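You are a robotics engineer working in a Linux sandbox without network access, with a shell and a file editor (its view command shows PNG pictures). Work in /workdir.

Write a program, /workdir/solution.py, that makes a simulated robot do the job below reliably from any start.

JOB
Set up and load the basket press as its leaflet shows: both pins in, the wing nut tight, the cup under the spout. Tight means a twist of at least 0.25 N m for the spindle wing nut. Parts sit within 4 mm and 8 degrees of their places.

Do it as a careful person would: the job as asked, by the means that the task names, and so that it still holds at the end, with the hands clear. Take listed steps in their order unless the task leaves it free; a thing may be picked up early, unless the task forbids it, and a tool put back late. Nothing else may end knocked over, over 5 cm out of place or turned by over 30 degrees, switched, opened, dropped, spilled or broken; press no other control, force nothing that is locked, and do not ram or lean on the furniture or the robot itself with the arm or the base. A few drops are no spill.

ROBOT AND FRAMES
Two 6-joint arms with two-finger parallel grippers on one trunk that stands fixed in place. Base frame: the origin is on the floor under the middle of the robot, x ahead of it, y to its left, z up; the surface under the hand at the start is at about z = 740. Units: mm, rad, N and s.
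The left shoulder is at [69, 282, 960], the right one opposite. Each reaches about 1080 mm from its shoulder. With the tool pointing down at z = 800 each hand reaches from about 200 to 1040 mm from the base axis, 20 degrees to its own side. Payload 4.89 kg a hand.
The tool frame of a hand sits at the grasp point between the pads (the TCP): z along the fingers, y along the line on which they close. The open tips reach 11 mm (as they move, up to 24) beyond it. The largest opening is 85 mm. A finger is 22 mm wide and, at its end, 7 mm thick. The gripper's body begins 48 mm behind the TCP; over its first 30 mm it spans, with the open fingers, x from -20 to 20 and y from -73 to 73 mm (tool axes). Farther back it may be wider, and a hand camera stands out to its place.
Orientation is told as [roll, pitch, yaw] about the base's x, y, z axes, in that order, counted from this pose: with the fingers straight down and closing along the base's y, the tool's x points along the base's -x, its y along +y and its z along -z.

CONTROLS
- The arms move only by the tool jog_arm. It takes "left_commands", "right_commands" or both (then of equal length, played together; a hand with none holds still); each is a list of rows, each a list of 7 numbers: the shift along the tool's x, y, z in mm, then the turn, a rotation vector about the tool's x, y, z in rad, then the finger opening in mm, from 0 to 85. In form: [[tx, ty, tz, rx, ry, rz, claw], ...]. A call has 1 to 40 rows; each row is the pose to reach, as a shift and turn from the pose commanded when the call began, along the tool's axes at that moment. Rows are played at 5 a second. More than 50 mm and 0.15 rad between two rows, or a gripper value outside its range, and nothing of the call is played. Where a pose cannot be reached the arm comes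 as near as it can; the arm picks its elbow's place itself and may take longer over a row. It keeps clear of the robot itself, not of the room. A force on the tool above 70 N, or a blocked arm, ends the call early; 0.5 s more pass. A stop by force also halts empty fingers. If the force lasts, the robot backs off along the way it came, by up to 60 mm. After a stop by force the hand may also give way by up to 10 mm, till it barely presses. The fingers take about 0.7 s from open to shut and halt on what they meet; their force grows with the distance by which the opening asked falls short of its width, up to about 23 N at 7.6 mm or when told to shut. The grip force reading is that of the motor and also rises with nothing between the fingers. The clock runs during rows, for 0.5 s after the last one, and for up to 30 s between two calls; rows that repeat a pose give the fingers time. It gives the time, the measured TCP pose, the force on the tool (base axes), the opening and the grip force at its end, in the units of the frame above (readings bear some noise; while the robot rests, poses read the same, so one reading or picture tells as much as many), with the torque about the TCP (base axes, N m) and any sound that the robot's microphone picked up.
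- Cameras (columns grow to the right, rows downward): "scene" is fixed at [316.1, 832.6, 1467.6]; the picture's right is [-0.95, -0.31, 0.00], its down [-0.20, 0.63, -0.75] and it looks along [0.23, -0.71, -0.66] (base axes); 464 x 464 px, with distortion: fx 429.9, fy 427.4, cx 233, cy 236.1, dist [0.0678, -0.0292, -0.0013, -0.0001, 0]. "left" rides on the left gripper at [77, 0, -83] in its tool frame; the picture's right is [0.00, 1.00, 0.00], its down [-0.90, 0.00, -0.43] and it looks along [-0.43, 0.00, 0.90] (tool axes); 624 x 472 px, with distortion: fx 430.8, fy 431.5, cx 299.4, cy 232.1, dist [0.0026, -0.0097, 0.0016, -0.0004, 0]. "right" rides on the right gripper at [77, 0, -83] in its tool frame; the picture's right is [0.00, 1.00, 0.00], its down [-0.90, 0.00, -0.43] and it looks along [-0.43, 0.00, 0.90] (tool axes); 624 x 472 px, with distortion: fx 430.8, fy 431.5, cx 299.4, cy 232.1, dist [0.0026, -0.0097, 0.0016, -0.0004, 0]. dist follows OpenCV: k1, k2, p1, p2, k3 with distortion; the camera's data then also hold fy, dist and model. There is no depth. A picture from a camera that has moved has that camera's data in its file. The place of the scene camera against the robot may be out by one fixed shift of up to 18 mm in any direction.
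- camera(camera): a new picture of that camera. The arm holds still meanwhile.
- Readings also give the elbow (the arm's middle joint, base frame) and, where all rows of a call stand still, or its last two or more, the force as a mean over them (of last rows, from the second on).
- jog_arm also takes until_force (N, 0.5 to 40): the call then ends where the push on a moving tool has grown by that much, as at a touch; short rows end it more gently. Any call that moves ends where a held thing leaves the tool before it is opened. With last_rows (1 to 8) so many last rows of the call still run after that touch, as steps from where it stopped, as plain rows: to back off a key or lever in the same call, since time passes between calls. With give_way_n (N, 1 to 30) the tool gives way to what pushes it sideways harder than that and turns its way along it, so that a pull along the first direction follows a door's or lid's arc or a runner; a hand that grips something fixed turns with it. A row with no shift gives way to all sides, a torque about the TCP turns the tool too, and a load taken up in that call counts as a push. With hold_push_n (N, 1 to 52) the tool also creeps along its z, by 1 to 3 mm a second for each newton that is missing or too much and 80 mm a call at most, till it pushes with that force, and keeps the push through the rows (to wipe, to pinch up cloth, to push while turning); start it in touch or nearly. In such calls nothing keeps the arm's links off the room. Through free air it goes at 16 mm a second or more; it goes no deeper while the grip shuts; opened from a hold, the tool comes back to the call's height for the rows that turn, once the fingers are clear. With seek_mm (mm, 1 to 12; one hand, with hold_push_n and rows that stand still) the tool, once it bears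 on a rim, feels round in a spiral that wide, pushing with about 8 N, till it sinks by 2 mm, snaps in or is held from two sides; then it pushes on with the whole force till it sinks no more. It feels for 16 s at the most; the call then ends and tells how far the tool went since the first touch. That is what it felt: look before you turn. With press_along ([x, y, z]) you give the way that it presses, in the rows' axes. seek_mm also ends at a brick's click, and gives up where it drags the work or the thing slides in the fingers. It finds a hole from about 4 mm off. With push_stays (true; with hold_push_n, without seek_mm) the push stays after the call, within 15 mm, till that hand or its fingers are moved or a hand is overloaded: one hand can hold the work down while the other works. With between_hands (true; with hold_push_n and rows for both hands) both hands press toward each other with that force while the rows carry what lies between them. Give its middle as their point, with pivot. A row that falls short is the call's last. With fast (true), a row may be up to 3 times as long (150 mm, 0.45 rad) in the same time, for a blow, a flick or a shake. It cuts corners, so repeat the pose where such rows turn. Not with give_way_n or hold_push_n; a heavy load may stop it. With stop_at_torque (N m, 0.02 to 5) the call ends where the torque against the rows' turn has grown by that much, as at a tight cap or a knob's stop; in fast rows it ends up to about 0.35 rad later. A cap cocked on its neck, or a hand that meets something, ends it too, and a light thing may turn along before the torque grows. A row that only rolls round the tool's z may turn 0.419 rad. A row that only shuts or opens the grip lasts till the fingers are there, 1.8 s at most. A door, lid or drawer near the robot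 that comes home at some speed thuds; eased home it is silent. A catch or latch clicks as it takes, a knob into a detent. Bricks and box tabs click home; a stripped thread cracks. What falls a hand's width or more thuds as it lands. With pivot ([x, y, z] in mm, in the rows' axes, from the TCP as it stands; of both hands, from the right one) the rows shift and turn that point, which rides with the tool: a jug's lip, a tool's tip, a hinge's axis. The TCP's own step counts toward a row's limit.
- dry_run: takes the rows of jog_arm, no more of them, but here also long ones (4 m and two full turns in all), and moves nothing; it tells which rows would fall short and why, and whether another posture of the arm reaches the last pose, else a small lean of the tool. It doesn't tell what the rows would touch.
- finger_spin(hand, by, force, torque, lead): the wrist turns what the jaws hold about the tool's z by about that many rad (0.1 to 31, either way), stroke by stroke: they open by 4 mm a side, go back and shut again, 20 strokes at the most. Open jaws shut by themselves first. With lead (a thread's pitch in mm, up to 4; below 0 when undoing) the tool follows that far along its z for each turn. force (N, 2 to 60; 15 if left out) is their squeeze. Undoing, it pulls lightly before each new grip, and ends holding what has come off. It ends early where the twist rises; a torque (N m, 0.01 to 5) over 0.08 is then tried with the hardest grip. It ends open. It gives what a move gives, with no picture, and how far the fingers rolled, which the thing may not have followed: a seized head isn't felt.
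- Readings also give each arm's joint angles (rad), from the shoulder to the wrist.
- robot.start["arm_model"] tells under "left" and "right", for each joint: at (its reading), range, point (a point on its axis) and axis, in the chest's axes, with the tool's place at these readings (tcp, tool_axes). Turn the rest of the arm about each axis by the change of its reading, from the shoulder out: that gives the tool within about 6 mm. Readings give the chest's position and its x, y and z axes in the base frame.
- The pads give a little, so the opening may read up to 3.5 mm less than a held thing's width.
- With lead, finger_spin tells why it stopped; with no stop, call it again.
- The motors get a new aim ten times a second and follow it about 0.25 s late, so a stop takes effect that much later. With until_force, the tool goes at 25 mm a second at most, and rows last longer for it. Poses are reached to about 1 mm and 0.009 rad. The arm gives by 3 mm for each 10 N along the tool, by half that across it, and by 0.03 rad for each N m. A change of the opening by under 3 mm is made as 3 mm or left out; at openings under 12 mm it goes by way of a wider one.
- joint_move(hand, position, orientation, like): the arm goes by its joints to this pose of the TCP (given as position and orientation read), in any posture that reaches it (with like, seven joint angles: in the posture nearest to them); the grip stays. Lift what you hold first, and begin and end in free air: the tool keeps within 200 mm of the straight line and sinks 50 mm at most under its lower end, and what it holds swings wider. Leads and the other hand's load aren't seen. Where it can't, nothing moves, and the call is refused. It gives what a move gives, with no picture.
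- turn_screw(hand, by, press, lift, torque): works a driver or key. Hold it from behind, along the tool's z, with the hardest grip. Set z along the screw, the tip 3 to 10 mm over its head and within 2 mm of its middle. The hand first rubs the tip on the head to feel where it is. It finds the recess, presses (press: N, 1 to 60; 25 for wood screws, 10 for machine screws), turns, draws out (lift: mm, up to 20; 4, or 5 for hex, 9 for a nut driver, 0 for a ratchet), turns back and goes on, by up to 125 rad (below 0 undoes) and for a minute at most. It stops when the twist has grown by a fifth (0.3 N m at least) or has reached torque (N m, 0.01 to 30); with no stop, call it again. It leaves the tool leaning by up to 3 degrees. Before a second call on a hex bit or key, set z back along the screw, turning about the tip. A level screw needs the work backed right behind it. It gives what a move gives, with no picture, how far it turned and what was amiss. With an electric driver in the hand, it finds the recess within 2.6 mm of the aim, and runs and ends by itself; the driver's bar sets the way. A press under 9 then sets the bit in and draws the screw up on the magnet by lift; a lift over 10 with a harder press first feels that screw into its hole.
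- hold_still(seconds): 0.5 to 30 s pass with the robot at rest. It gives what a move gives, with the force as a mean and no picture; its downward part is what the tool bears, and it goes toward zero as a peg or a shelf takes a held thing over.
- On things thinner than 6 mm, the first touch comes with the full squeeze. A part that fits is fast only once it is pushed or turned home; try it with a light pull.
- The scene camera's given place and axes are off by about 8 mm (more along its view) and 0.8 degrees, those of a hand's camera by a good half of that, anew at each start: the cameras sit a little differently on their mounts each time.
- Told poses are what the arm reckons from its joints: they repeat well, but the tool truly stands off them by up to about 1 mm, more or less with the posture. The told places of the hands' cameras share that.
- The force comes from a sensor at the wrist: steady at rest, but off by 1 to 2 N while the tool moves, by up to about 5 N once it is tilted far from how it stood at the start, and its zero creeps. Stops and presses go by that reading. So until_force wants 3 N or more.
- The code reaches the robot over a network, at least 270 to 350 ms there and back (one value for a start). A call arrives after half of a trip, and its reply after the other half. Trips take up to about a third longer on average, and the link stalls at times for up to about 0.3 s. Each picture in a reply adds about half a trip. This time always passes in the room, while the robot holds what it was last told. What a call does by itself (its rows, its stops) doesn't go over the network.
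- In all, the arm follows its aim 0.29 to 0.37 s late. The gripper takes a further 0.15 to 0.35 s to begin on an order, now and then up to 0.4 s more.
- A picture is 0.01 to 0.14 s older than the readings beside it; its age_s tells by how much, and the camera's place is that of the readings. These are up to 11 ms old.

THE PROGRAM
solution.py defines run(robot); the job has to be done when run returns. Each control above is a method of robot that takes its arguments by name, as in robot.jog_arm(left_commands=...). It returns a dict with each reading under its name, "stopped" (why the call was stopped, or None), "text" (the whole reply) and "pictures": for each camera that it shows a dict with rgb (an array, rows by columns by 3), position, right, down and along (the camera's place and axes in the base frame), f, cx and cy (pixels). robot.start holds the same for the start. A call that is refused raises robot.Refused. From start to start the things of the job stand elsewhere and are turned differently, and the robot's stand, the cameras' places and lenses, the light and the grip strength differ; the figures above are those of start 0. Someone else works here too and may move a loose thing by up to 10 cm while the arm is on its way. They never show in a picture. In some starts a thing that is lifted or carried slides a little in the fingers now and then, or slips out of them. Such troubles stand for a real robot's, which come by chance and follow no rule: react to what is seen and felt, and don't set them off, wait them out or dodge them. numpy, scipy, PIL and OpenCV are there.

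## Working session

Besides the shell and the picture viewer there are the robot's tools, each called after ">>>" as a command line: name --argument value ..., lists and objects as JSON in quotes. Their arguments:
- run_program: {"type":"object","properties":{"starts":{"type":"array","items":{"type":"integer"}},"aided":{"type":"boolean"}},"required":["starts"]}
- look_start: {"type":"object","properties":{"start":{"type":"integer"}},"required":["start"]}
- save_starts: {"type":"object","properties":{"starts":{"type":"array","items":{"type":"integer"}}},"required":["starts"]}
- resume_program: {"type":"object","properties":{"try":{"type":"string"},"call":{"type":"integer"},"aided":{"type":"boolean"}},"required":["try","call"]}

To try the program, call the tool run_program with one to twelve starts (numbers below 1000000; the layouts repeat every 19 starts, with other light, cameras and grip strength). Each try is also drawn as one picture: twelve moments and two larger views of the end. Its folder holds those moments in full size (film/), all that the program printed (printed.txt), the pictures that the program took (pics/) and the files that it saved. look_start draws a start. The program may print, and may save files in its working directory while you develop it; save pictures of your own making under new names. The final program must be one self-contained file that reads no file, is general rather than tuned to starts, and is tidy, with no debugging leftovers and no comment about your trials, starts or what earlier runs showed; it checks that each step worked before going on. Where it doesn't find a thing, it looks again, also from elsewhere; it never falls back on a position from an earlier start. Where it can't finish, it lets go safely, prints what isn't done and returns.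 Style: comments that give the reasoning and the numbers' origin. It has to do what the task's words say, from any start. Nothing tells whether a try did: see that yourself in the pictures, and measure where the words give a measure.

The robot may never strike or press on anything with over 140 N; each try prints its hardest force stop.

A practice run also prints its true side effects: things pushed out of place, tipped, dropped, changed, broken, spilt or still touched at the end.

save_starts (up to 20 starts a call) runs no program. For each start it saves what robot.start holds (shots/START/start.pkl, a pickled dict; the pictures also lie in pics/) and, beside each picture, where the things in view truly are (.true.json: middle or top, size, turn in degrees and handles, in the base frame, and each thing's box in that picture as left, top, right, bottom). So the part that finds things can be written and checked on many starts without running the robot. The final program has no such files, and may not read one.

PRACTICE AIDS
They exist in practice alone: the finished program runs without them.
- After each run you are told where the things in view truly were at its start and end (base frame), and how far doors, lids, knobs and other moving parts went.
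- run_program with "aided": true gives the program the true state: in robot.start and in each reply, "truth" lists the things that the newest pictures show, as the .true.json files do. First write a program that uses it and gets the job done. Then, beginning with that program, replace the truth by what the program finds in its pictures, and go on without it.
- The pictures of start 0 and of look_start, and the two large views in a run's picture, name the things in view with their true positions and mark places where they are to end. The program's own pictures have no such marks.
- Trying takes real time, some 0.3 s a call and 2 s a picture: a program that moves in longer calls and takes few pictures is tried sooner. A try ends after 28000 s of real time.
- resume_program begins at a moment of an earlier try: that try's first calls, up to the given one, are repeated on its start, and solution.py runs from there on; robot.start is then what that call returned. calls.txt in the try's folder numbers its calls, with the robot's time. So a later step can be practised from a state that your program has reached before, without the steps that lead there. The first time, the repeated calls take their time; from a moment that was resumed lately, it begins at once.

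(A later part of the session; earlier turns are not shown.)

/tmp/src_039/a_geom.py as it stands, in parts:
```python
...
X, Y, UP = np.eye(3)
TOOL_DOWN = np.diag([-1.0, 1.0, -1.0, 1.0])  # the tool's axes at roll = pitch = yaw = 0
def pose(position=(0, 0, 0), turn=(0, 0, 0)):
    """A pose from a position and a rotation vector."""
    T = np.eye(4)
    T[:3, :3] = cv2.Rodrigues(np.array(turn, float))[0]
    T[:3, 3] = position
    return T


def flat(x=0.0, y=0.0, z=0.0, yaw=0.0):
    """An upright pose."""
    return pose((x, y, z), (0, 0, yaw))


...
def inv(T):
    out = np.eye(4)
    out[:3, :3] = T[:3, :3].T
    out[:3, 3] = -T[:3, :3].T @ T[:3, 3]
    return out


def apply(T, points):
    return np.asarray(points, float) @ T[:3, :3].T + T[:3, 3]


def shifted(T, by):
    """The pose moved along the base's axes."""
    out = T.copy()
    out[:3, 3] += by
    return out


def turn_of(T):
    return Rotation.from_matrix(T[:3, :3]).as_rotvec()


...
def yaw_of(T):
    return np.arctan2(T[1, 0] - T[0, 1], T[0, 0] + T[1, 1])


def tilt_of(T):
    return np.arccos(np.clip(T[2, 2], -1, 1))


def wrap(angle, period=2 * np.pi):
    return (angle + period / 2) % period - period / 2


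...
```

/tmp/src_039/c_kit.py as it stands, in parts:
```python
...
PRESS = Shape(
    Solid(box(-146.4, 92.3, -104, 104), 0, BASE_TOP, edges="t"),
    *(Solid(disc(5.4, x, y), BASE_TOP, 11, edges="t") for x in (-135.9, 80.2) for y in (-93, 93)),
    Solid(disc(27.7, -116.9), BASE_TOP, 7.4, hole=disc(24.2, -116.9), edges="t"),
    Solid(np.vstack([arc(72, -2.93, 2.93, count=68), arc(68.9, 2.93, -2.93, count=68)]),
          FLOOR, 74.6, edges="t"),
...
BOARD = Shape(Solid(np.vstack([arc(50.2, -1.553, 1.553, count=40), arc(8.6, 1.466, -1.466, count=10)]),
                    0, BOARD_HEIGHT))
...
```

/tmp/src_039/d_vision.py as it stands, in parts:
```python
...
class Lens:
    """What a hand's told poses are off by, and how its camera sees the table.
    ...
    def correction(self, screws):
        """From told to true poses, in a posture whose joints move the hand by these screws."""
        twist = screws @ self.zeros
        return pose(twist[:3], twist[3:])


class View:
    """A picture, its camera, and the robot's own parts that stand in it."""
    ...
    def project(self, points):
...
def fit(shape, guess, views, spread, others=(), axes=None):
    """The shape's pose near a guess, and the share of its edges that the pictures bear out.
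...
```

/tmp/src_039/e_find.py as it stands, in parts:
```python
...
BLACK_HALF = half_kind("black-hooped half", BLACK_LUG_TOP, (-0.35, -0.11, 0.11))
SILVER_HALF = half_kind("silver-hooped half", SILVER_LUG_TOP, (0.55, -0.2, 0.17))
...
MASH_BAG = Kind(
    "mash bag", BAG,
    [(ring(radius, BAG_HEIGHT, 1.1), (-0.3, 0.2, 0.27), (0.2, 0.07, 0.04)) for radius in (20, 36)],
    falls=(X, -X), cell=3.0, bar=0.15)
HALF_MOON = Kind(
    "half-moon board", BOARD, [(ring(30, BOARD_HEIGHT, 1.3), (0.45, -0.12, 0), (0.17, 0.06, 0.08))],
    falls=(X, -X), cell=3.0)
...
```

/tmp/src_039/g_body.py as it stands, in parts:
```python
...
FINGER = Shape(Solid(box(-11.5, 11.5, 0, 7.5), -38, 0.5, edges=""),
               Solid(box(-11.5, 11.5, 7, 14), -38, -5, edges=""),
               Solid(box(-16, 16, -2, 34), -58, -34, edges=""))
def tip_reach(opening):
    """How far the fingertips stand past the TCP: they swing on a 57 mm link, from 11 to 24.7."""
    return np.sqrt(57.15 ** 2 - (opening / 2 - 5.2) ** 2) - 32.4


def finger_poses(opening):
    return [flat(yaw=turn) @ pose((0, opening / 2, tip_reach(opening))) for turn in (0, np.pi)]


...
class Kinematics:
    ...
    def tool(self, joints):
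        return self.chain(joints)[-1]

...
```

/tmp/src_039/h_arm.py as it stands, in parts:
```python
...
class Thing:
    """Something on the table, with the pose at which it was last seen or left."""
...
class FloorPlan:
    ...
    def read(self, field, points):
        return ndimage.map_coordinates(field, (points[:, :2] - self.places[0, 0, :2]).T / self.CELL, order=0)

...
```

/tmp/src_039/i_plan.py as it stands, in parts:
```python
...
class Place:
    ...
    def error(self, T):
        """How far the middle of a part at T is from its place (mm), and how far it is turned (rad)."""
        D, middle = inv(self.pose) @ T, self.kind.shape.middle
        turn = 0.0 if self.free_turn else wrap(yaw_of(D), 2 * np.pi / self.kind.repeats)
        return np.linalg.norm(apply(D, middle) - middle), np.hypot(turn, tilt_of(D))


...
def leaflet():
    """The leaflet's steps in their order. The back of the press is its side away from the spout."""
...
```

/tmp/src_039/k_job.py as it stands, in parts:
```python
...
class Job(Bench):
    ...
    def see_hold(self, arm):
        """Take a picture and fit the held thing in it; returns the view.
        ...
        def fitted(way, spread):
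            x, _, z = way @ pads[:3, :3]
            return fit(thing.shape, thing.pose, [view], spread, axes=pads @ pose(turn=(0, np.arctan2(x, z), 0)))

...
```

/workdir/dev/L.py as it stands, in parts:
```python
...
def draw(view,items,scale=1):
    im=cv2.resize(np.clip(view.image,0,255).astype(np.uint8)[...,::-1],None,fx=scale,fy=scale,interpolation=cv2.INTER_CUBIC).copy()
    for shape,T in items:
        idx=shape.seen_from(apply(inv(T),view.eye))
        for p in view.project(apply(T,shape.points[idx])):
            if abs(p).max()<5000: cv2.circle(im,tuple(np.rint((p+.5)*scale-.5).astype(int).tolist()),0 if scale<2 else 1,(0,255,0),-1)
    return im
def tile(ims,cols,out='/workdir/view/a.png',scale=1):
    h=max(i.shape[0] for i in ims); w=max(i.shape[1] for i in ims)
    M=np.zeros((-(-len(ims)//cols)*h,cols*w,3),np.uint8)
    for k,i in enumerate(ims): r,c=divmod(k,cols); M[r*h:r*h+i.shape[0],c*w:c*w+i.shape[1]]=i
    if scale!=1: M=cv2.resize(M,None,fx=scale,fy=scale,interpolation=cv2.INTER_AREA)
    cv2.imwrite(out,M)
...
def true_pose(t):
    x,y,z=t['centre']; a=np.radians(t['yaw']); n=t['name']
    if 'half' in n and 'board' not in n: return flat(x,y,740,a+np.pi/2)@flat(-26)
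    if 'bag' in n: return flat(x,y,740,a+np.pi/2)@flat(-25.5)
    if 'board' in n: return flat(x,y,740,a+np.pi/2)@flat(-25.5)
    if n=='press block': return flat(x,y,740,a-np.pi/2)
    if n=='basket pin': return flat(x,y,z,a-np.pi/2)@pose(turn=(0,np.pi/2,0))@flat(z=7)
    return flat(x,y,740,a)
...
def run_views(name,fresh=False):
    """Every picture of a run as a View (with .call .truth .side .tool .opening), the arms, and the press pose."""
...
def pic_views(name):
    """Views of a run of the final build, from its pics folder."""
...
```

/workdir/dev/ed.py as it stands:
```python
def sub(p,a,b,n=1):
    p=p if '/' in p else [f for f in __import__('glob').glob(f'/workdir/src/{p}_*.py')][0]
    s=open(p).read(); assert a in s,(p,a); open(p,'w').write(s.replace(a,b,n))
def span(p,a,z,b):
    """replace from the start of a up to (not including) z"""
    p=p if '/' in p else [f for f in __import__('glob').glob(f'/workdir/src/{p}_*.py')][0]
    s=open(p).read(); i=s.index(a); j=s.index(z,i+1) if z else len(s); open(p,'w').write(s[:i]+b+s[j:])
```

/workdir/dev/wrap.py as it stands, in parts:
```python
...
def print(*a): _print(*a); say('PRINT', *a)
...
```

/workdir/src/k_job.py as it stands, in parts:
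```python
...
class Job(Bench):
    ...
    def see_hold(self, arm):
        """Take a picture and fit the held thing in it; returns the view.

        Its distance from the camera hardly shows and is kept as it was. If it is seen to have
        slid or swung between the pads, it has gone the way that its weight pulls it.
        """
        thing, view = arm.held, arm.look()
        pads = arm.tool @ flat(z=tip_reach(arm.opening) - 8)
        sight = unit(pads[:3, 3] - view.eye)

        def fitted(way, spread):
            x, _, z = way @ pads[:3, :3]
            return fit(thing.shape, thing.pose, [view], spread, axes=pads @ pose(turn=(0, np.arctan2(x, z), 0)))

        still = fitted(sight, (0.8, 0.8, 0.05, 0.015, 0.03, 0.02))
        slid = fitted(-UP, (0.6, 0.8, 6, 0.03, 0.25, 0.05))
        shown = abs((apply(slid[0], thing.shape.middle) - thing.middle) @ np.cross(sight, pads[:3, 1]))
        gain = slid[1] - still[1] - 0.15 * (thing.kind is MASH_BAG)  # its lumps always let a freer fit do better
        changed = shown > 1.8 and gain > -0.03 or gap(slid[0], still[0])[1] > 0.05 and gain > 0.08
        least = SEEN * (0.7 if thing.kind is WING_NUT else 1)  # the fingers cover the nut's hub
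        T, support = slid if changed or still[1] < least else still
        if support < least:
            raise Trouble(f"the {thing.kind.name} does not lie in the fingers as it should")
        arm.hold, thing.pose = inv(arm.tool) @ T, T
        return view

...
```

View /workdir/view/a.png

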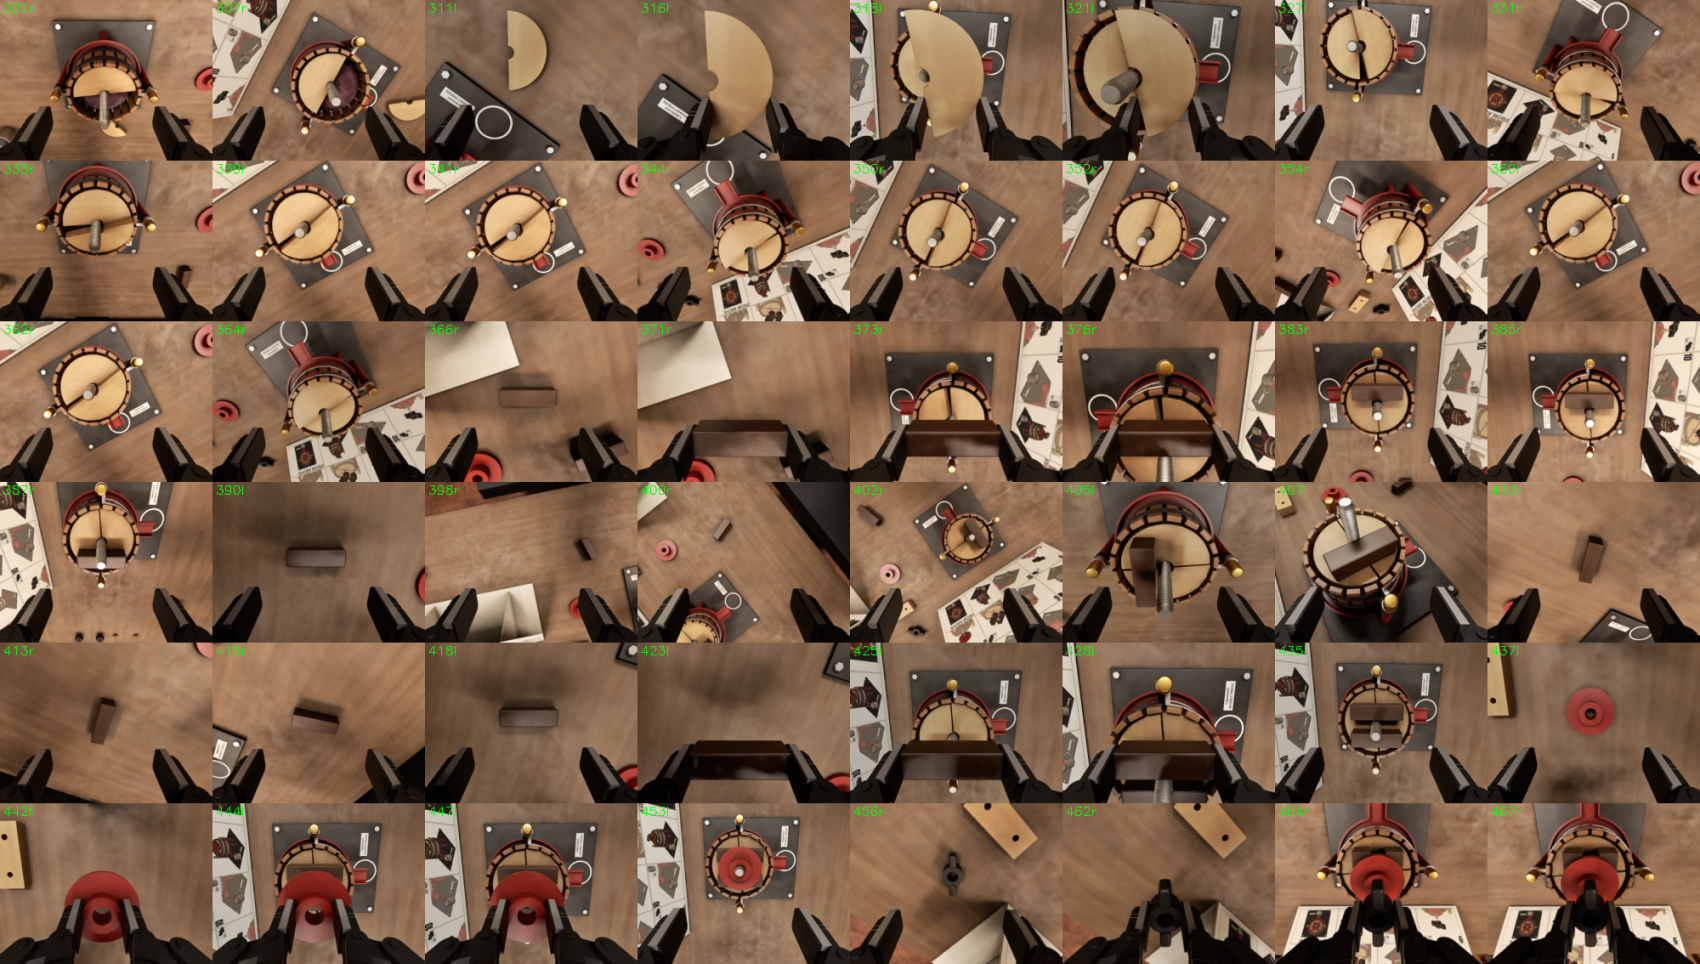

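```bash
cd /workdir; cat > /tmp/t.py <<'E'
exec(open('dev/L.py').read())
V,arms,P,s=pic_views('039_start134'); pl=leaflet(); B={v.call:v for v in V}
print([v.call for v in V if 215<v.call<312])
def meas(place,vs,others=()):
    T0=P@place.pose
    T,s=max((fit(place.kind.shape,T0@flat(x,y,yaw=t),vs,sp,[(PRESS,P),(BLACK_HALF.shape,P@pl[0].pose),(SILVER_HALF.shape,P@pl[1].pose),*others]) for x in(-1.5,1.5) for y in (0,) for t in(-.12,-.05,0,.05,.12) for sp in ((1.5,1.5,.5,.005,.005,.04),(4,4,4,.08,.08,.15))),key=lambda p:p[1])
    D=inv(T0)@T; return T,f"{D[:3,3].round(1)} turn {np.degrees(turn_of(D)).round(1)} err {place.error(inv(P)@T)[0]:.1f} sup {s:.2f}"
ims=[]
for calls in ((301,),(307,),(327,),(331,333),(339,341,344),(350,352,354),(360,362,364),(405,407)):
    vs=[B[c] for c in calls]; T1,a=meas(pl[6],vs); T2,b=meas(pl[7],vs) if calls[0]>320 else (T1,'')
    print(calls,'back',a,'| front',b)
    v=vs[0]; c=v.project(apply(P,(0,0,130))).astype(int); im=cv2.copyMakeBorder(draw(v,[],1.6),*[400]*4,cv2.BORDER_CONSTANT); u,w=(c*1.6).astype(int)+400; ims.append(im[w-210:w+210,u-210:u+210])
tile(ims,4)
E
python /tmp/t.py
```

```text
[217, 220, 226, 229, 235, 238, 243, 245, 248, 255, 258, 263, 266, 269, 275, 278, 284, 286, 289, 295, 299, 301, 307, 311]
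(301,) back [ 1.4 -0.8  0.3] turn [-0.2 -0.8  7.9] err 3.0 sup 0.90 | front 
(307,) back [-1.5 -1.2  0.8] turn [0.5 2.6 3.7] err 1.4 sup 0.96 | front 
(327,) back [-0.7 -1.4 -1.5] turn [-0.5 -5.5 16.4] err 6.4 sup 0.89 | front [2.9 2.7 6.5] turn [ 1.5  1.9 16.1] err 11.5 sup 0.74
(331, 333) back [-0.8 -1.1 -0.3] turn [-0.  -0.   4.4] err 1.3 sup 0.56 | front [ 0.9  1.9 12.6] turn [ 1.1 12.3 15.7] err 11.5 sup 0.66
(339, 341, 344) back [-0.7 -1.3  0.3] turn [-0.3  0.6  4.3] err 1.0 sup 0.66 | front [ 1.7  0.6 12.4] turn [ 0.8  6.8 11.3] err 11.1 sup 0.62
(350, 352, 354) back [-0.6 -1.5 -0.3] turn [-0.2 -0.   8.8] err 2.6 sup 0.76 | front [ 2.5  0.7 10.4] turn [-0.1  1.7  8.8] err 11.0 sup 0.68
(360, 362, 364) back [-1.1 -1.4  0.7] turn [0.4 0.3 8.6] err 2.7 sup 0.68 | front [-0.5  0.4 13.4] turn [ 1.3 15.6  9. ] err 7.8 sup 0.84
(405, 407) back [-1.  -1.3 -0.4] turn [-0.  -0.4  3.9] err 1.3 sup 0.75 | front [ 1.1  2.2 -0.2] turn [-0.1  0.3  4.6] err 4.4 sup 0.51
```

View /workdir/view/a.png

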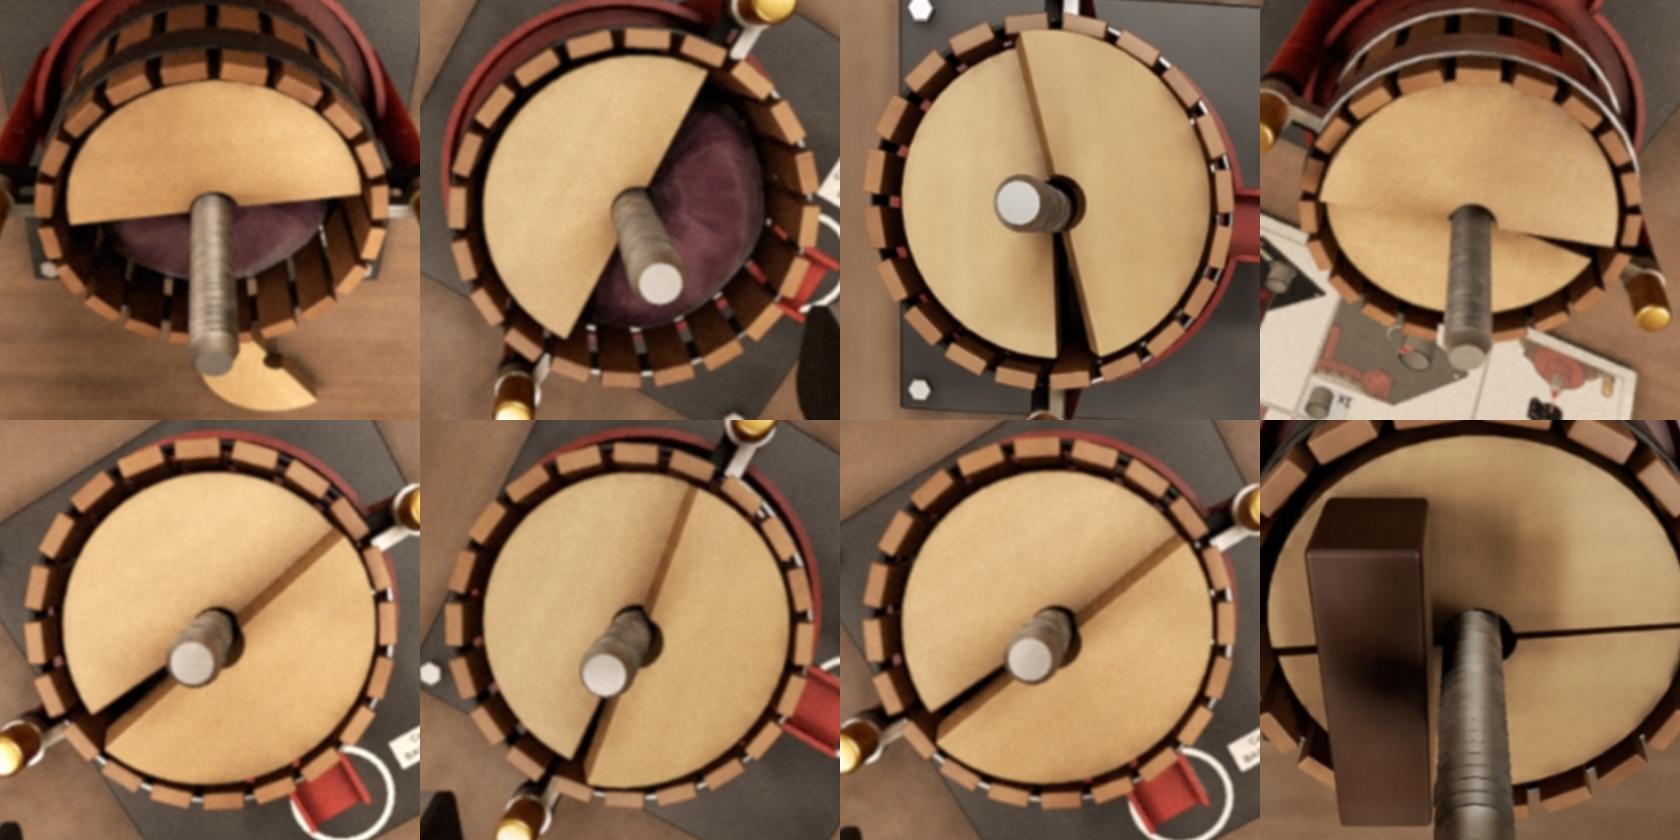

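```bash
cd /workdir; cat > /tmp/t.py <<'E'
exec(open('dev/L.py').read())
V,arms,P,s=pic_views('039_start134'); pl=leaflet(); B={v.call:v for v in V}
ims=[]
for c in (289,295,311,316,318,321):
    v=B[c]; tool=v.lens.correction(v.screws)@v.told_tool; print(c,'tool in press',(inv(P)@tool)[:3,3],np.degrees(turn_of(inv(P)@tool@TOOL_DOWN)))
    ims.append(draw(v,[(BOARD,P@pl[7].pose@flat(z=22))] if c==321 else []))
tile(ims,3,scale=.9)
E
python /tmp/t.py; sed -n 270,300p runs/039_start134/calls.txt | tr '\n' ';'
```

```text
289 tool in press [ 26.97 -28.53 169.87] [  9.42  10.36 -89.38]
295 tool in press [ 27.48 -51.67 264.58] [  9.45  10.34 -89.73]
311 tool in press [-191.95    2.77  107.96] [-4.17 11.63 38.85]
316 tool in press [-204.82   -8.28  115.56] [-4.04 11.66 37.97]
318 tool in press [-28.1   25.29 239.79] [-10.77  10.49  92.31]
321 tool in press [-29.67  27.66 169.71] [-12.08  11.07  93.28]
270 786.9 s jog_arm;271 790.1 s jog_arm;272 792.8 s jog_arm;273 795.3 s jog_arm;274 795.7 s camera;275 799.4 s jog_arm;276 799.8 s camera;277 801.3 s jog_arm;278 805.3 s jog_arm;279 805.6 s camera;280 807.1 s jog_arm;281 808.7 s jog_arm;282 810.2 s jog_arm;283 812.2 s jog_arm;284 814.1 s jog_arm;285 814.4 s camera;286 820.9 s jog_arm;287 826.4 s jog_arm;288 826.7 s camera;289 832.7 s jog_arm;290 833.0 s camera;291 838.3 s jog_arm;292 843.2 s jog_arm;293 850.0 s jog_arm;294 852.0 s jog_arm;295 854.2 s jog_arm;296 854.6 s camera;297 857.1 s jog_arm;298 857.4 s camera;299 864.2 s jog_arm;300 864.5 s camera;
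```

View /workdir/view/a.png

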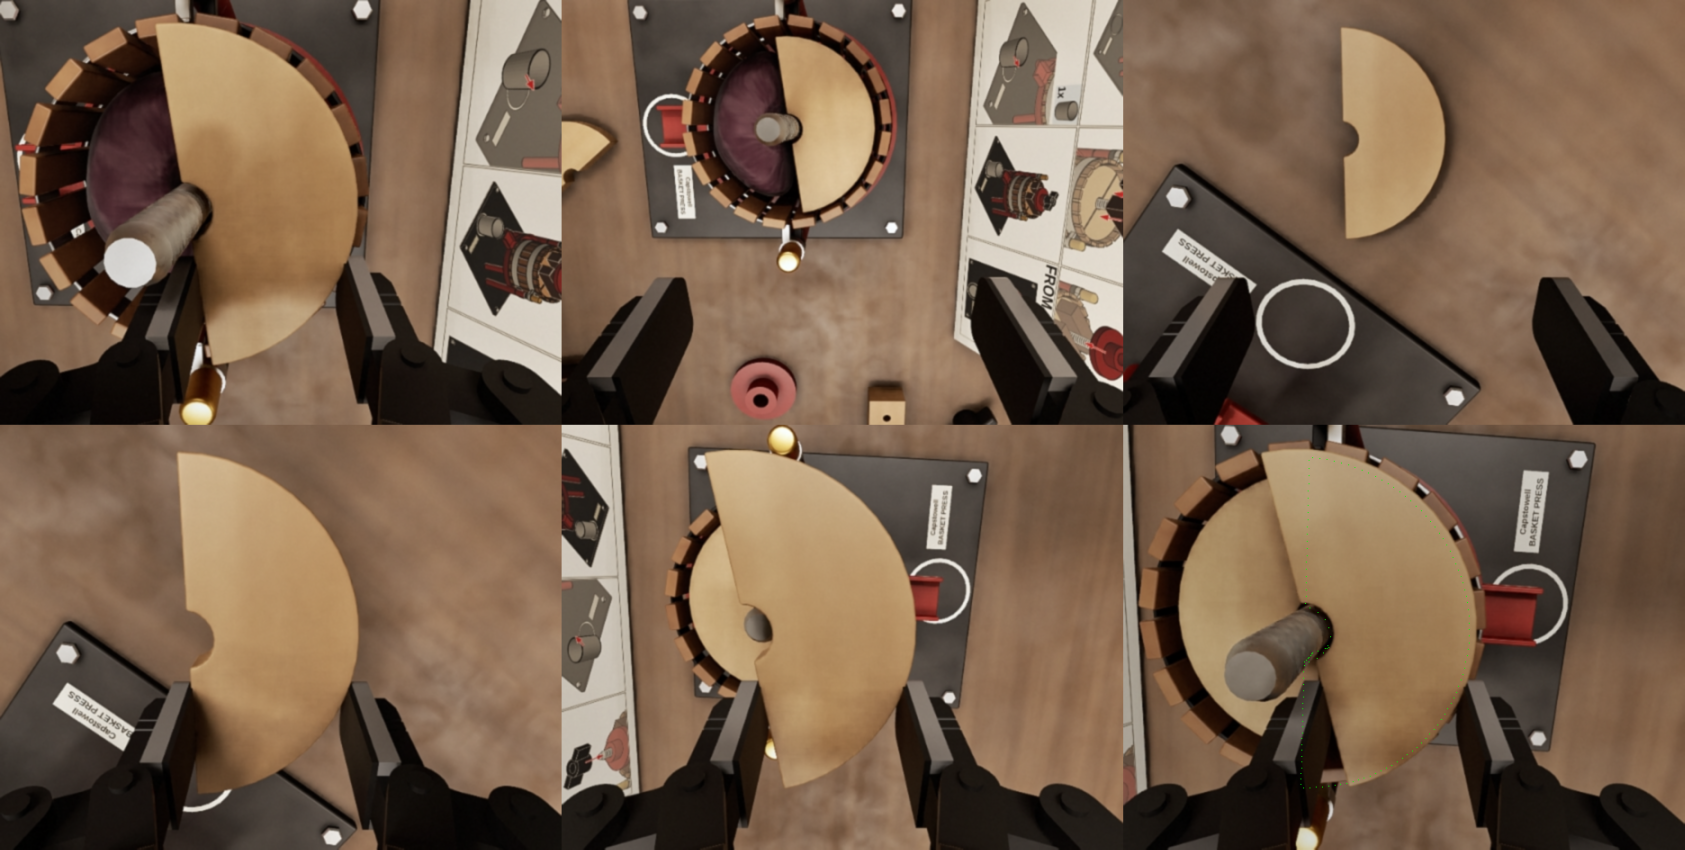

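```bash
cd /workdir; cat > dev/h1.py <<'E'
# held boards and bags: collect (first held view, later held views, truth)
exec(open('/workdir/dev/L.py').read())
cases=[]
for f in sorted(glob.glob('runs/03[67]_*/log.pkl')):
    name=f.split('/')[1]
    try: V,arms,P,s=run_views(name)
    except Exception as e: print(name,e); continue
    prev=None
    for v in V[22:]:
        held=[t for t in v.truth or [] if ('board' in t['name'] or 'bag' in t['name']) and np.linalg.norm(np.array(t['centre'])-v.tool[:3,3])<50] if 35<v.opening<58 else []
        if held and held[0]['centre'][2]>800:
            t=held[0]; v.lens=copy.deepcopy(v.lens)
            cases.append((name,v,t,prev is None)); prev=v
        else: prev=None
    print(name,len(cases),flush=True)
pickle.dump([(n,{**vars(v),'lens':vars(v.lens),'blockers':[T for s,T in v.blockers],'truth':None},t,first) for n,v,t,first in cases],open('/tmp/held.pkl','wb'))
E
time python dev/h1.py | tail -3; ls -la /tmp/held.pkl
```

```text
037_start220 327
037_start221 339
037_start222 353
-rw-r--r-- 1 agent agent 624613140 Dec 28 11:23 /tmp/held.pkl
real	0m25.006s
user	0m22.664s
sys	0m2.493s
```

```bash
cd /workdir; cat > dev/h2.py <<'E'
exec(open('/workdir/dev/L.py').read())
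def held_cases():
    out=[]
    for n,d,t,first in pickle.load(open('/tmp/held.pkl','rb')):
        v=View.__new__(View); vars(v).update(d); l=Lens(); vars(l).update(d['lens']); v.lens=l; v.blockers=[(FINGER,T) for T in d['blockers']]
        K=HALF_MOON if 'board' in t['name'] else MASH_BAG
        x,y,z=t['centre']; T=flat(x,y,z,np.radians(t['yaw'])+np.pi/2)@pose(-K.shape.middle*(1,0,1))
        out.append((n,v,K,T,t,first))
    return out
def tool_yaw(v,T): return np.degrees(wrap(np.arctan2(*(inv(v.tool)@T)[[0,1],0]),np.pi))
if __name__=='__main__':
    for n,v,K,T,t,first in held_cases():
        print('\n'+n[4:],K.name[:4],v.call,end=': ') if first else None
        print(f"{tool_yaw(v,T):.0f}(t{t['tilt']:.0f})",end=' ')
E
python dev/h2.py | grep half | awk '{printf "%s | ", $0; if(NR%3==0) print ""}'; echo; python dev/h2.py | grep mash | awk '{printf "%s | ", $0; if(NR%3==0) print ""}'
```

```text
start113 half 342: -1(t0) -0(t1) -0(t1)  | start113 half 361: 0(t0)  | start113 half 394: 1(t180) 1(t180) 1(t180)  | 
start200 half 511: 1(t0)  | start200 half 547: 0(t0) -0(t2) -0(t3)  | start200 half 566: 1(t0) 13(t1) 13(t2)  | 
start201 half 388: -0(t0) -0(t1) -0(t1)  | start201 half 441: -0(t0) -0(t2) -0(t2)  | start202 half 351: 0(t0)  | 
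start202 half 379: 0(t0) -0(t0) -0(t2)  | start202 half 433: -0(t0) 0(t1) -1(t2)  | start203 half 698: -1(t0)  | 
start203 half 731: -0(t175) -1(t179) 0(t180)  | start203 half 750: 0(t0) 0(t0) -0(t0)  | start204 half 403: -0(t0)  | 
start204 half 433: -0(t0) -0(t1) -1(t1)  | start204 half 486: -1(t180) -0(t179) -1(t178)  | start205 half 386: -0(t0) -0(t1) -1(t2)  | 
start205 half 428: 1(t0) -0(t0) 0(t0)  | start206 half 422: -0(t0)  | start206 half 451: -0(t0) 0(t2) 1(t1)  | 
start206 half 504: -1(t1) -0(t1) -0(t2)  | start207 half 391: 1(t0) 1(t2) 0(t2)  | start207 half 504: -1(t0) -0(t1) 1(t2)  | 
start208 half 574: -2(t0)  | start208 half 601: 0(t0) 0(t2) 1(t3)  | start208 half 661: 0(t0) 1(t1) 1(t0)  | 
start209 half 342: 0(t0)  | start209 half 371: 0(t0) 0(t2) 0(t2)  | start209 half 424: 0(t6) -0(t0) 0(t1)  | 
start210 half 599: -0(t0) -0(t2) 0(t1)  | start210 half 660: 0(t0)  | start212 half 267: -0(t0) 0(t1) -0(t1)  | 
start212 half 303: -1(t0) -1(t2) -1(t1)  | start213 half 220: 1(t0) 0(t1) 0(t2)  | start213 half 261: -0(t0) -1(t1) -0(t2)  | 
start214 half 230: 0(t0) 1(t1) 1(t1)  | start214 half 342: 1(t180) 1(t179) 2(t179)  | start215 half 207: -1(t0) 0(t0) -0(t2)  | 
start215 half 249: 1(t0) 1(t1) 1(t1)  | start216 half 202: 0(t0) -0(t1) -0(t2)  | start216 half 237: -0(t0) -1(t1) -0(t2)  | 
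start217 half 263: 1(t0) 0(t2) 0(t1)  | start217 half 307: -1(t0) -1(t1) -1(t0)  | start218 half 277: -0(t0) -0(t1) -0(t2)  | 
start218 half 302: 0(t0) 0(t1) -0(t1)  | start219 half 280: 0(t0) 1(t2) 1(t2)  | start219 half 305: 1(t0) 0(t2) 1(t1)  | 
start220 half 439: -1(t0) -1(t2) -0(t2)  | start220 half 480: -1(t0) -1(t2) -0(t1)  | start221 half 228: -0(t0) 1(t1) 1(t2)  | 
start221 half 274: 0(t0) 0(t1) 0(t1)  | start222 half 238: -1(t0) 0(t1) 0(t1)  | start222 half 269: 0(t0) 1(t0) 1(t0)  | 

start113 mash 296: 1(t0) 0(t0) 0(t1)  | start113 mash 322: 0(t0) 0(t0) -0(t0)  | start200 mash 406: -0(t0)  | 
start200 mash 435: -0(t0) -1(t0) -0(t0)  | start200 mash 460: 1(t0)  | start200 mash 492: 0(t0) -0(t0) -0(t1)  | 
start201 mash 281: -0(t0)  | start201 mash 309: 0(t0) -0(t1) -1(t2)  | start201 mash 334: -0(t0)  | 
start201 mash 363: 1(t0) 1(t0) 1(t0)  | start202 mash 261: 1(t0)  | start202 mash 285: 0(t0) -0(t0) -1(t1)  | 
start202 mash 304: 0(t6)  | start202 mash 331: 0(t6) 0(t0) 0(t0)  | start203 mash 433: -0(t0)  | 
start203 mash 462: 1(t0)  | start203 mash 489: -1(t0) -1(t0) -1(t0)  | start203 mash 510: -1(t90)  | 
start203 mash 543: -0(t90)  | start203 mash 576: -0(t90) 48(t153) 48(t153)  | start203 mash 589: -0(t90)  | 
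start203 mash 638: -1(t90)  | start203 mash 679: 0(t180) 0(t179) 0(t179)  | start204 mash 301: 0(t0)  | 
start204 mash 328: -1(t0) 0(t0) -0(t0)  | start204 mash 353: -1(t0)  | start204 mash 384: 1(t0) -0(t0) 0(t0)  | 
start205 mash 279: -1(t0)  | start205 mash 307: -0(t0) -1(t0) 0(t1)  | start205 mash 328: -0(t90) 37(t153) 37(t153)  | 
start205 mash 341: 1(t178)  | start205 mash 357: -0(t180) -1(t180) -0(t180)  | start206 mash 291: -0(t0) 0(t0) -0(t0)  | 
start206 mash 310: -1(t0) -0(t1) 0(t0) 0(t0) 0(t0) 0(t0) 1(t1) 0(t0)  | start206 mash 371: -0(t0)  | start206 mash 403: 1(t0) 1(t5) 1(t0)  | 
start207 mash 320: 0(t0)  | start207 mash 347: -0(t0) -0(t1) -0(t0)  | start207 mash 366: -0(t0) -0(t1) -1(t0)  | 
start208 mash 231: -0(t0)  | start208 mash 260: -0(t0)  | start208 mash 288: -0(t0)  | 
start208 mash 318: -0(t90) 34(t28) 34(t28)  | start208 mash 331: -1(t90)  | start208 mash 374: -0(t90) -15(t38) -13(t38)  | 
start208 mash 387: -1(t1)  | start208 mash 399: 1(t0) 1(t0) 1(t0)  | start208 mash 420: -2(t90) 61(t168) 61(t168)  | 
start208 mash 433: -1(t87)  | start208 mash 483: -0(t90)  | start208 mash 519: -0(t90) -26(t30) -26(t30)  | 
start208 mash 532: -3(t1)  | start208 mash 548: -1(t0) -1(t1) -1(t1)  | start209 mash 276: 1(t0)  | 
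start209 mash 304: -1(t0) -1(t1) -0(t0)  | start209 mash 323: 1(t0) 0(t1) 0(t1)  | start210 mash 508: -1(t0) -0(t0) -1(t0)  | 
start210 mash 534: -1(t0) -0(t0) 0(t7) -0(t8) -1(t7)  | start210 mash 580: 0(t0) 1(t0) 1(t0)  | start212 mash 165: 0(t0) 0(t0) -0(t0)  | 
start212 mash 184: 1(t0) 1(t0) 0(t0) 1(t0) 0(t1) 1(t0) 0(t0) 1(t0)  | start212 mash 248: 0(t0) -0(t0) -0(t0)  | start213 mash 168: -1(t0) -1(t1) -0(t0)  | 
start213 mash 187: -1(t0) -0(t1) -1(t1) -0(t0) -0(t1)  | start214 mash 192: 0(t0) 0(t0) 0(t0)  | start214 mash 211: 1(t0) 1(t0) 0(t1)  | 
start215 mash 157: 0(t0) 0(t0) 0(t0)  | start215 mash 188: 0(t0) 0(t0) 0(t0)  | start216 mash 158: 0(t0) -0(t1) -0(t1)  | 
start216 mash 183: 1(t0) 1(t0) 1(t0)  | start217 mash 193: -0(t0) -0(t0) -0(t0)  | start217 mash 238: -0(t0) -0(t0) -1(t0)  | 
start218 mash 209: -0(t0) -0(t1) -0(t0)  | start218 mash 228: 0(t0)  | start218 mash 258: 0(t0) -0(t0) -0(t1)  | 
start219 mash 241: 1(t0) 1(t1) 1(t0)  | start219 mash 261: -1(t0) -0(t1) -1(t1)  | start220 mash 395: 0(t0) 0(t1) 0(t1)  | 
start220 mash 420: 0(t0) -1(t0) -0(t0)  | start221 mash 183: 0(t0) -0(t1) 0(t0)  | start221 mash 208: 0(t0) -0(t1) 0(t1)  | 
start222 mash 156: -0(t0) 0(t0) 1(t0) 0(t0) 1(t0)  | start222 mash 218: -0(t0) 0(t0) -0(t0)  | 
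```

```bash
cd /workdir; cat > /tmp/e2.py <<'E'
exec(open('/workdir/dev/ed.py').read())
sub('k','''        still = fitted(sight, (0.8, 0.8, 0.05, 0.015, 0.03, 0.02))
        slid = fitted(-UP, (0.6, 0.8, 6, 0.03, 0.25, 0.05))
''','''        if thing.kind is HALF_MOON:  # with one pad on its round side, a board may turn between them
            swivelled = fitted(-UP, (0.8, 1.5, 0.05, 0.015, 0.03, 0.12))[0]
            if abs(yaw_of(swivelled @ inv(thing.pose))) > 0.04:
                thing.pose = swivelled
        still = fitted(sight, (0.8, 0.8, 0.05, 0.015, 0.03, 0.02))
        slid = fitted(-UP, (0.6, 0.8, 6, 0.03, 0.25, 0.05))
''')
E
python /tmp/e2.py; cat > dev/h3.py <<'E'
_s=open("/workdir/dev/h2.py").read(); exec(_s[:_s.rindex("if __na"+"me__")])
class A:
    def __init__(s,v,thing): s.v,s.held,s.tool,s.opening=v,thing,v.tool,v.opening
    def look(s): return s.v
def step(v,K,hold):
    th=Thing(K.shape,v.tool@hold,K); a=A(v,th)
    try: Job.see_hold(None,a)
    except Trouble: return hold,'FAIL'
    return a.hold,''
if __name__=='__main__':
    C=[c for c in held_cases() if c[2] is HALF_MOON and c[4]['tilt']<20]
    for n,v,K,T,t,first in C:
        if first: hold=inv(v.tool)@T; print('\n'+n[9:],end=': ')
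        hold,msg=step(v,K,hold); U=v.tool@hold
        print(f"{np.degrees(yaw_of(U@inv(T))):.1f}° {np.linalg.norm((apply(U,K.shape.middle)-t['centre'])[:2]):.1f} z{(apply(U,K.shape.middle)-t['centre'])[2]:.1f} t{np.degrees(tilt_of(U))-t['tilt']:.0f}{msg}",end=' , ')
    V,arms,P,s=pic_views('039_start134'); B={v.call:v for v in V}
    for start,seq,c in ((278,(284,286,289),(407,-66,39)),(311,(316,318,321),(418,-214,25))):
        for c in ((407,-66,39),(418,-214,25)):
            T,sup=fit(BOARD,true_pose(dict(name='board',centre=(*c[:2],747),yaw=c[2])),[B[start]],(3,3,.1,1e-5,1e-5,.08))
            if sup>.5: break
        v=B[seq[0]]; tool=v.lens.correction(v.screws)@v.told_tool; hold=inv(tool)@shifted(T,90*UP); print('\n134',end=' ')
        for k in seq:
            v=B[k]; v.tool=v.lens.correction(v.screws)@v.told_tool; v.opening=48; v.blockers=[(FINGER,v.tool@F) for F in finger_poses(48)]
            hold,msg=step(v,HALF_MOON,hold); U=v.tool@hold; print(k,f'{tool_yaw(v,U):.1f} tilt {np.degrees(tilt_of(U)):.1f}',(hold[:3,3]).round(1),msg,end=' , ')
E
python dev/h3.py | cut -c1-200
```

```text
113: 0.0° 0.7 z-1.4 t2 , -0.2° 0.6 z-0.3 t-0 , -0.1° 0.4 z-0.2 t-1 , 
113: 0.5° 0.6 z-0.3 t1 , 
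200: 0.3° 0.6 z-0.9 t2 , 
200: -0.4° 0.6 z-1.1 t2 , 0.2° 0.2 z-1.5 t-1 , -0.1° 0.4 z-1.3 t-2 , 
200: 0.0° 0.8 z-0.8 t2 , -12.0° 5.5 z0.3 t-0 , -11.4° 5.8 z-0.9 t-0 , 
201: -0.7° 1.2 z-0.7 t2 , -1.1° 0.8 z-1.1 t-1 , -1.2° 1.2 z-0.9 t0 , 
201: 0.1° 1.2 z-0.8 t1 , -0.5° 1.4 z-0.9 t-1 , -0.5° 1.1 z-1.4 t-2 , 
202: -0.1° 0.4 z-1.0 t2 , 
202: -0.3° 1.2 z-0.7 t1 , -0.5° 1.1 z-0.5 t1 , -0.4° 1.3 z-0.9 t-1 , 
202: -0.0° 0.1 z-0.5 t1 , -1.1° 1.5 z-0.8 t0 , -0.2° 1.1 z-0.6 t-1 , 
203: -0.7° 0.9 z-0.9 t1 , 
203: 0.3° 0.4 z-0.6 t1 , 0.4° 0.4 z-1.2 t1 , 0.9° 0.2 z-1.0 t2 , 
204: 0.6° 0.9 z-0.3 t1 , 
204: -0.6° 1.6 z-1.1 t2 , -1.0° 0.7 z-1.2 t-0 , -0.3° 0.5 z-1.1 t-0 , 
205: 0.1° 0.3 z-0.5 t1 , -0.3° 0.7 z-0.2 t-0 , 0.2° 0.6 z-0.5 t-1 , 
205: -0.0° 0.4 z-0.7 t2 , 0.5° 0.4 z-0.8 t1 , 0.1° 0.5 z0.1 t1 , 
206: -0.2° 0.6 z-1.1 t2 , 
206: 0.2° 0.2 z-0.7 t1 , 0.2° 0.9 z-0.8 t-1 , -0.1° 0.8 z-0.9 t0 , 
206: 0.7° 0.9 z-0.9 t1 , 1.2° 0.9 z-0.9 t1 , 1.1° 0.9 z-1.0 t-1 , 
207: 0.0° 1.0 z-1.0 t1 , 0.5° 1.1 z-0.6 t-1 , 0.9° 1.8 z-1.2 t-1 , 
207: 1.0° 1.2 z-1.1 t3 , 0.8° 1.0 z-1.2 t0 , 0.4° 0.8 z-1.9 t-1 , 
208: -0.6° 0.6 z-1.2 t2 , 
208: -0.1° 0.5 z-0.4 t0 , 0.0° 1.4 z-0.9 t-1 , 0.1° 0.8 z-0.6 t-1 , 
208: 0.2° 1.4 z-0.6 t2 , -0.0° 1.0 z-0.1 t-1 , 0.4° 0.7 z-1.8 t2 , 
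209: -0.1° 0.4 z-0.7 t1 , 
209: 0.1° 0.7 z-0.9 t2 , 1.1° 1.0 z-1.0 t-1 , 1.2° 1.6 z-1.8 t-1 , 
209: 0.6° 1.0 z-0.9 t-1 , 0.7° 1.1 z-1.3 t0 , 0.1° 0.7 z-1.4 t-0 , 
210: 0.1° 1.1 z-0.7 t0 , 0.1° 0.7 z-1.4 t-0 , -0.5° 0.7 z-0.7 t0 , 
210: -0.4° 1.0 z-0.6 t0 , 
212: -0.6° 0.6 z-0.8 t2 , -0.9° 0.6 z-0.8 t-0 , -0.4° 1.1 z-0.5 t-0 , 
212: -0.4° 0.3 z-1.5 t3 , -0.3° 0.4 z-0.9 t-1 , -0.2° 0.3 z-1.5 t1 , 
213: -0.5° 0.3 z-0.3 t1 , -1.1° 1.2 z-0.8 t-1 , -1.0° 1.7 z-1.4 t-2 , 
213: -0.4° 0.7 z-0.7 t2 , -0.4° 0.0 z-1.0 t-0 , -0.6° 0.3 z-1.4 t-1 , 
214: 0.7° 1.0 z-1.4 t2 , 1.1° 0.6 z-0.9 t-0 , 0.4° 0.4 z-1.3 t0 , 
215: 0.3° 0.8 z-0.5 t0 , -0.7° 0.5 z-1.0 t0 , -0.1° 0.3 z-0.7 t-0 , 
215: -0.0° 0.7 z-1.0 t1 , 1.1° 0.7 z-1.1 t-0 , 0.4° 0.5 z-1.2 t-0 , 
216: -0.5° 0.6 z-0.4 t0 , -0.8° 1.2 z-0.3 t-0 , -0.8° 0.7 z-0.8 t-0 , 
216: -0.2° 1.0 z-1.0 t1 , -0.7° 0.9 z-1.4 t-1 , -0.5° 1.4 z-1.1 t-2 , 
217: -1.0° 0.9 z-1.0 t3 , -0.8° 1.0 z-1.6 t-1 , -0.8° 1.0 z-1.1 t0 , 
217: 0.1° 0.9 z-1.1 t2 , -0.1° 0.8 z-1.0 t-0 , -0.4° 1.6 z-1.4 t2 , 
218: 0.8° 0.2 z-1.3 t3 , 1.3° 1.1 z-1.1 t2 , 1.2° 2.2 z-0.1 t-1 , 
218: 0.6° 1.3 z-0.5 t2 , 1.0° 0.6 z-0.5 t-0 , 0.8° 0.3 z-1.4 t1 , 
219: -0.2° 0.9 z-0.9 t2 , -0.1° 1.8 z-1.2 t-1 , -0.1° 1.5 z-0.8 t-1 , 
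219: 0.9° 0.4 z-1.4 t3 , 0.9° 1.3 z-1.9 t-1 , 0.7° 1.4 z-1.2 t-1 , 
220: -0.4° 0.5 z-1.1 t2 , -0.3° 0.2 z-1.2 t-2 , -0.7° 0.9 z-0.6 t-2 , 
220: -0.4° 0.7 z-1.1 t2 , -0.2° 1.0 z-1.1 t-1 , -0.6° 0.7 z-1.0 t-0 , 
221: 0.5° 0.8 z-0.8 t1 , 0.3° 0.9 z-0.6 t-0 , -0.1° 0.6 z-0.9 t-2 , 
221: 0.1° 0.8 z-0.9 t0 , 0.0° 0.4 z-0.2 t-0 , 0.3° 0.7 z-0.7 t-0 , 
222: -0.1° 1.1 z-0.9 t1 , -0.6° 0.8 z-0.8 t1 , -0.6° 0.5 z-1.1 t-0 , 
222: 1.1° 0.8 z-0.7 t2 , 0.3° 0.9 z-0.8 t1 , 0.4° 1.0 z-1.5 t2 , 
134 284 12.9 tilt 0.0 [-35.7 113.7  19.2] FAIL , 286 12.9 tilt 0.6 [-35.7 113.7  19.2] FAIL , 289 12.9 tilt 0.9 [-35.7 113.7  19.2] FAIL , 
134 316 0.3 tilt 1.8 [ 21.9 -25.1  32.1]  , 318 0.4 tilt 1.6 [ 22.6 -26.   33.3]  , 321 0.5 tilt 1.4 [ 22.7 -26.2  34.2]  , 
```

```bash
cd /workdir; cat > /tmp/t.py <<'E'
_s=open("/workdir/dev/h3.py").read(); exec(_s[:_s.rindex("if __na"+"me__")])
C=[c for c in held_cases() if c[2] is HALF_MOON and c[0].endswith('200') and c[1].call>=566]
V,arms,P,s=pic_views('039_start134'); B={v.call:v for v in V}
for v in V: v.tool=v.lens.correction(v.screws)@v.told_tool
T,sup=fit(BOARD,true_pose(dict(name='board',centre=(418,-214,747),yaw=25)),[B[311]],(3,3,.1,1e-5,1e-5,.08)); print(sup)
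if sup<.5: T,sup=fit(BOARD,true_pose(dict(name='board',centre=(407,-66,747),yaw=39)),[B[311]],(3,3,.1,1e-5,1e-5,.08)); print(sup)
for k in (316,318,321): v=B[k]; v.opening=48; v.blockers=[(FINGER,v.tool@F) for F in finger_poses(48)]
ims=[]
for hold,vs in ((inv(C[0][1].tool)@C[0][3],[c[1] for c in C]),(inv(B[316].tool)@shifted(T,90*UP),[B[k] for k in (316,318,321)])):
    for v in vs:
        T0=v.tool@hold; pads=v.tool@flat(z=tip_reach(v.opening)-8); print(v.call,'pads in board',apply(inv(T0),pads[:3,3]))
        res=[]
        for turn in (-.3,-.2,-.1,0,.1,.2,.3):
            U,s=fit(BOARD,T0@flat(yaw=turn),[v],(1.5,1.5,.05,.015,.015,.04),axes=T0); D=inv(T0)@U; res.append((s,U)); print('  ',turn,round(s,2),D[:3,3],np.degrees(turn_of(D)))
        ims.append(draw(v,[(BOARD,max(res,key=lambda r:r[0])[1])]))
tile(ims,3,scale=.9)
E
python /tmp/t.py
```

```text
0.0008830772693618007
0.8991144894874382
566 pads in board [ 24.98 -25.81  13.47]
   -0.3 0.63 [ 0.47 -0.47 -0.  ] [  0.1    0.29 -17.34]
   -0.2 0.64 [ 0.46 -0.48 -0.  ] [  0.12   0.39 -11.38]
   -0.1 0.81 [ 0.5  -0.53 -0.01] [ 0.29  0.62 -0.8 ]
   0 0.82 [ 0.52 -0.55 -0.01] [ 0.28  0.86 -0.59]
   0.1 0.83 [ 0.52 -0.57 -0.01] [ 0.25  0.97 -0.48]
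   0.2 0.57 [ 0.45 -0.5  -0.  ] [ 0.19  0.38 11.57]
   0.3 0.56 [ 0.45 -0.49 -0.  ] [ 0.19  0.32 17.06]
568 pads in board [ 24.99 -25.7   12.97]
   -0.3 0.51 [-1.65  0.12 -0.  ] [ -0.04   0.15 -17.23]
   -0.2 0.49 [-1.63  0.1  -0.  ] [  0.09   0.2  -11.48]
   -0.1 0.5 [-1.64  0.1  -0.  ] [ 0.05  0.16 -5.95]
   0 0.52 [-1.62  0.04 -0.  ] [0.14 0.28 0.39]
   0.1 0.55 [-1.62  0.02 -0.  ] [0.24 0.26 9.86]
   0.2 0.55 [-1.61  0.01 -0.  ] [ 0.14  0.35 10.34]
   0.3 0.58 [-1.59 -0.01 -0.  ] [ 0.19  0.33 14.74]
571 pads in board [ 24.99 -25.7   12.97]
   -0.3 0.55 [-1.88 -0.01 -0.  ] [ -0.31   0.13 -17.55]
   -0.2 0.56 [-1.79 -0.15  0.  ] [ -0.36   0.14 -11.46]
   -0.1 0.57 [-1.85 -0.1   0.  ] [-0.36  0.14 -5.92]
   0 0.57 [-1.81 -0.18 -0.  ] [-0.31  0.26  0.76]
   0.1 0.63 [-1.62 -0.27 -0.  ] [-0.03  0.18 10.13]
   0.2 0.63 [-1.51 -0.29 -0.  ] [ 0.    0.14 10.7 ]
   0.3 0.61 [-0.99  0.14 -0.  ] [-0.35  0.19 11.87]
316 pads in board [ 25.22 -25.78  12.61]
   -0.3 0.52 [ 0.1   0.11 -0.  ] [  0.69   0.37 -17.42]
   -0.2 0.52 [ 0.11  0.07 -0.  ] [  0.68   0.38 -11.58]
   -0.1 0.64 [ 0.12  0.03 -0.01] [ 0.83  0.52 -1.3 ]
   0 0.63 [ 0.12  0.01 -0.01] [ 0.74  0.62 -1.08]
   0.1 0.52 [ 0.12  0.   -0.  ] [0.61 0.3  5.18]
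   0.2 0.48 [ 0.13 -0.04 -0.  ] [ 0.46  0.34 11.24]
   0.3 0.45 [ 0.12 -0.04 -0.  ] [ 0.5   0.38 17.02]
318 pads in board [ 25.22 -25.78  12.61]
   -0.3 0.47 [-1.12  1.25 -0.  ] [  0.15   0.11 -17.39]
   -0.2 0.48 [-1.11  1.22 -0.  ] [  0.22   0.25 -11.69]
   -0.1 0.49 [-1.09  1.16 -0.  ] [ 0.33  0.25 -6.08]
   0 0.48 [-1.1   1.23 -0.  ] [0.23 0.19 1.29]
   0.1 0.53 [-1.07  1.09 -0.  ] [0.49 0.41 7.58]
   0.2 0.55 [-1.06  1.07 -0.01] [ 0.52  0.39 11.77]
   0.3 0.52 [-1.08  1.1  -0.  ] [ 0.36  0.34 16.68]
321 pads in board [ 25.22 -25.78  12.61]
   -0.3 0.47 [-1.41  1.56 -0.  ] [  0.17   0.12 -17.67]
   -0.2 0.47 [-1.36  1.42 -0.  ] [  0.34   0.41 -11.21]
   -0.1 0.48 [-1.39  1.41 -0.  ] [ 0.36  0.42 -5.45]
   0 0.47 [-1.42  1.5  -0.  ] [ 0.24  0.11 -0.71]
   0.1 0.49 [-1.41  1.45 -0.  ] [0.41 0.21 8.19]
   0.2 0.49 [-1.38  1.47 -0.  ] [0.24 0.37 8.85]
   0.3 0.47 [-1.41  1.59  0.  ] [ 0.11  0.   14.4 ]
```

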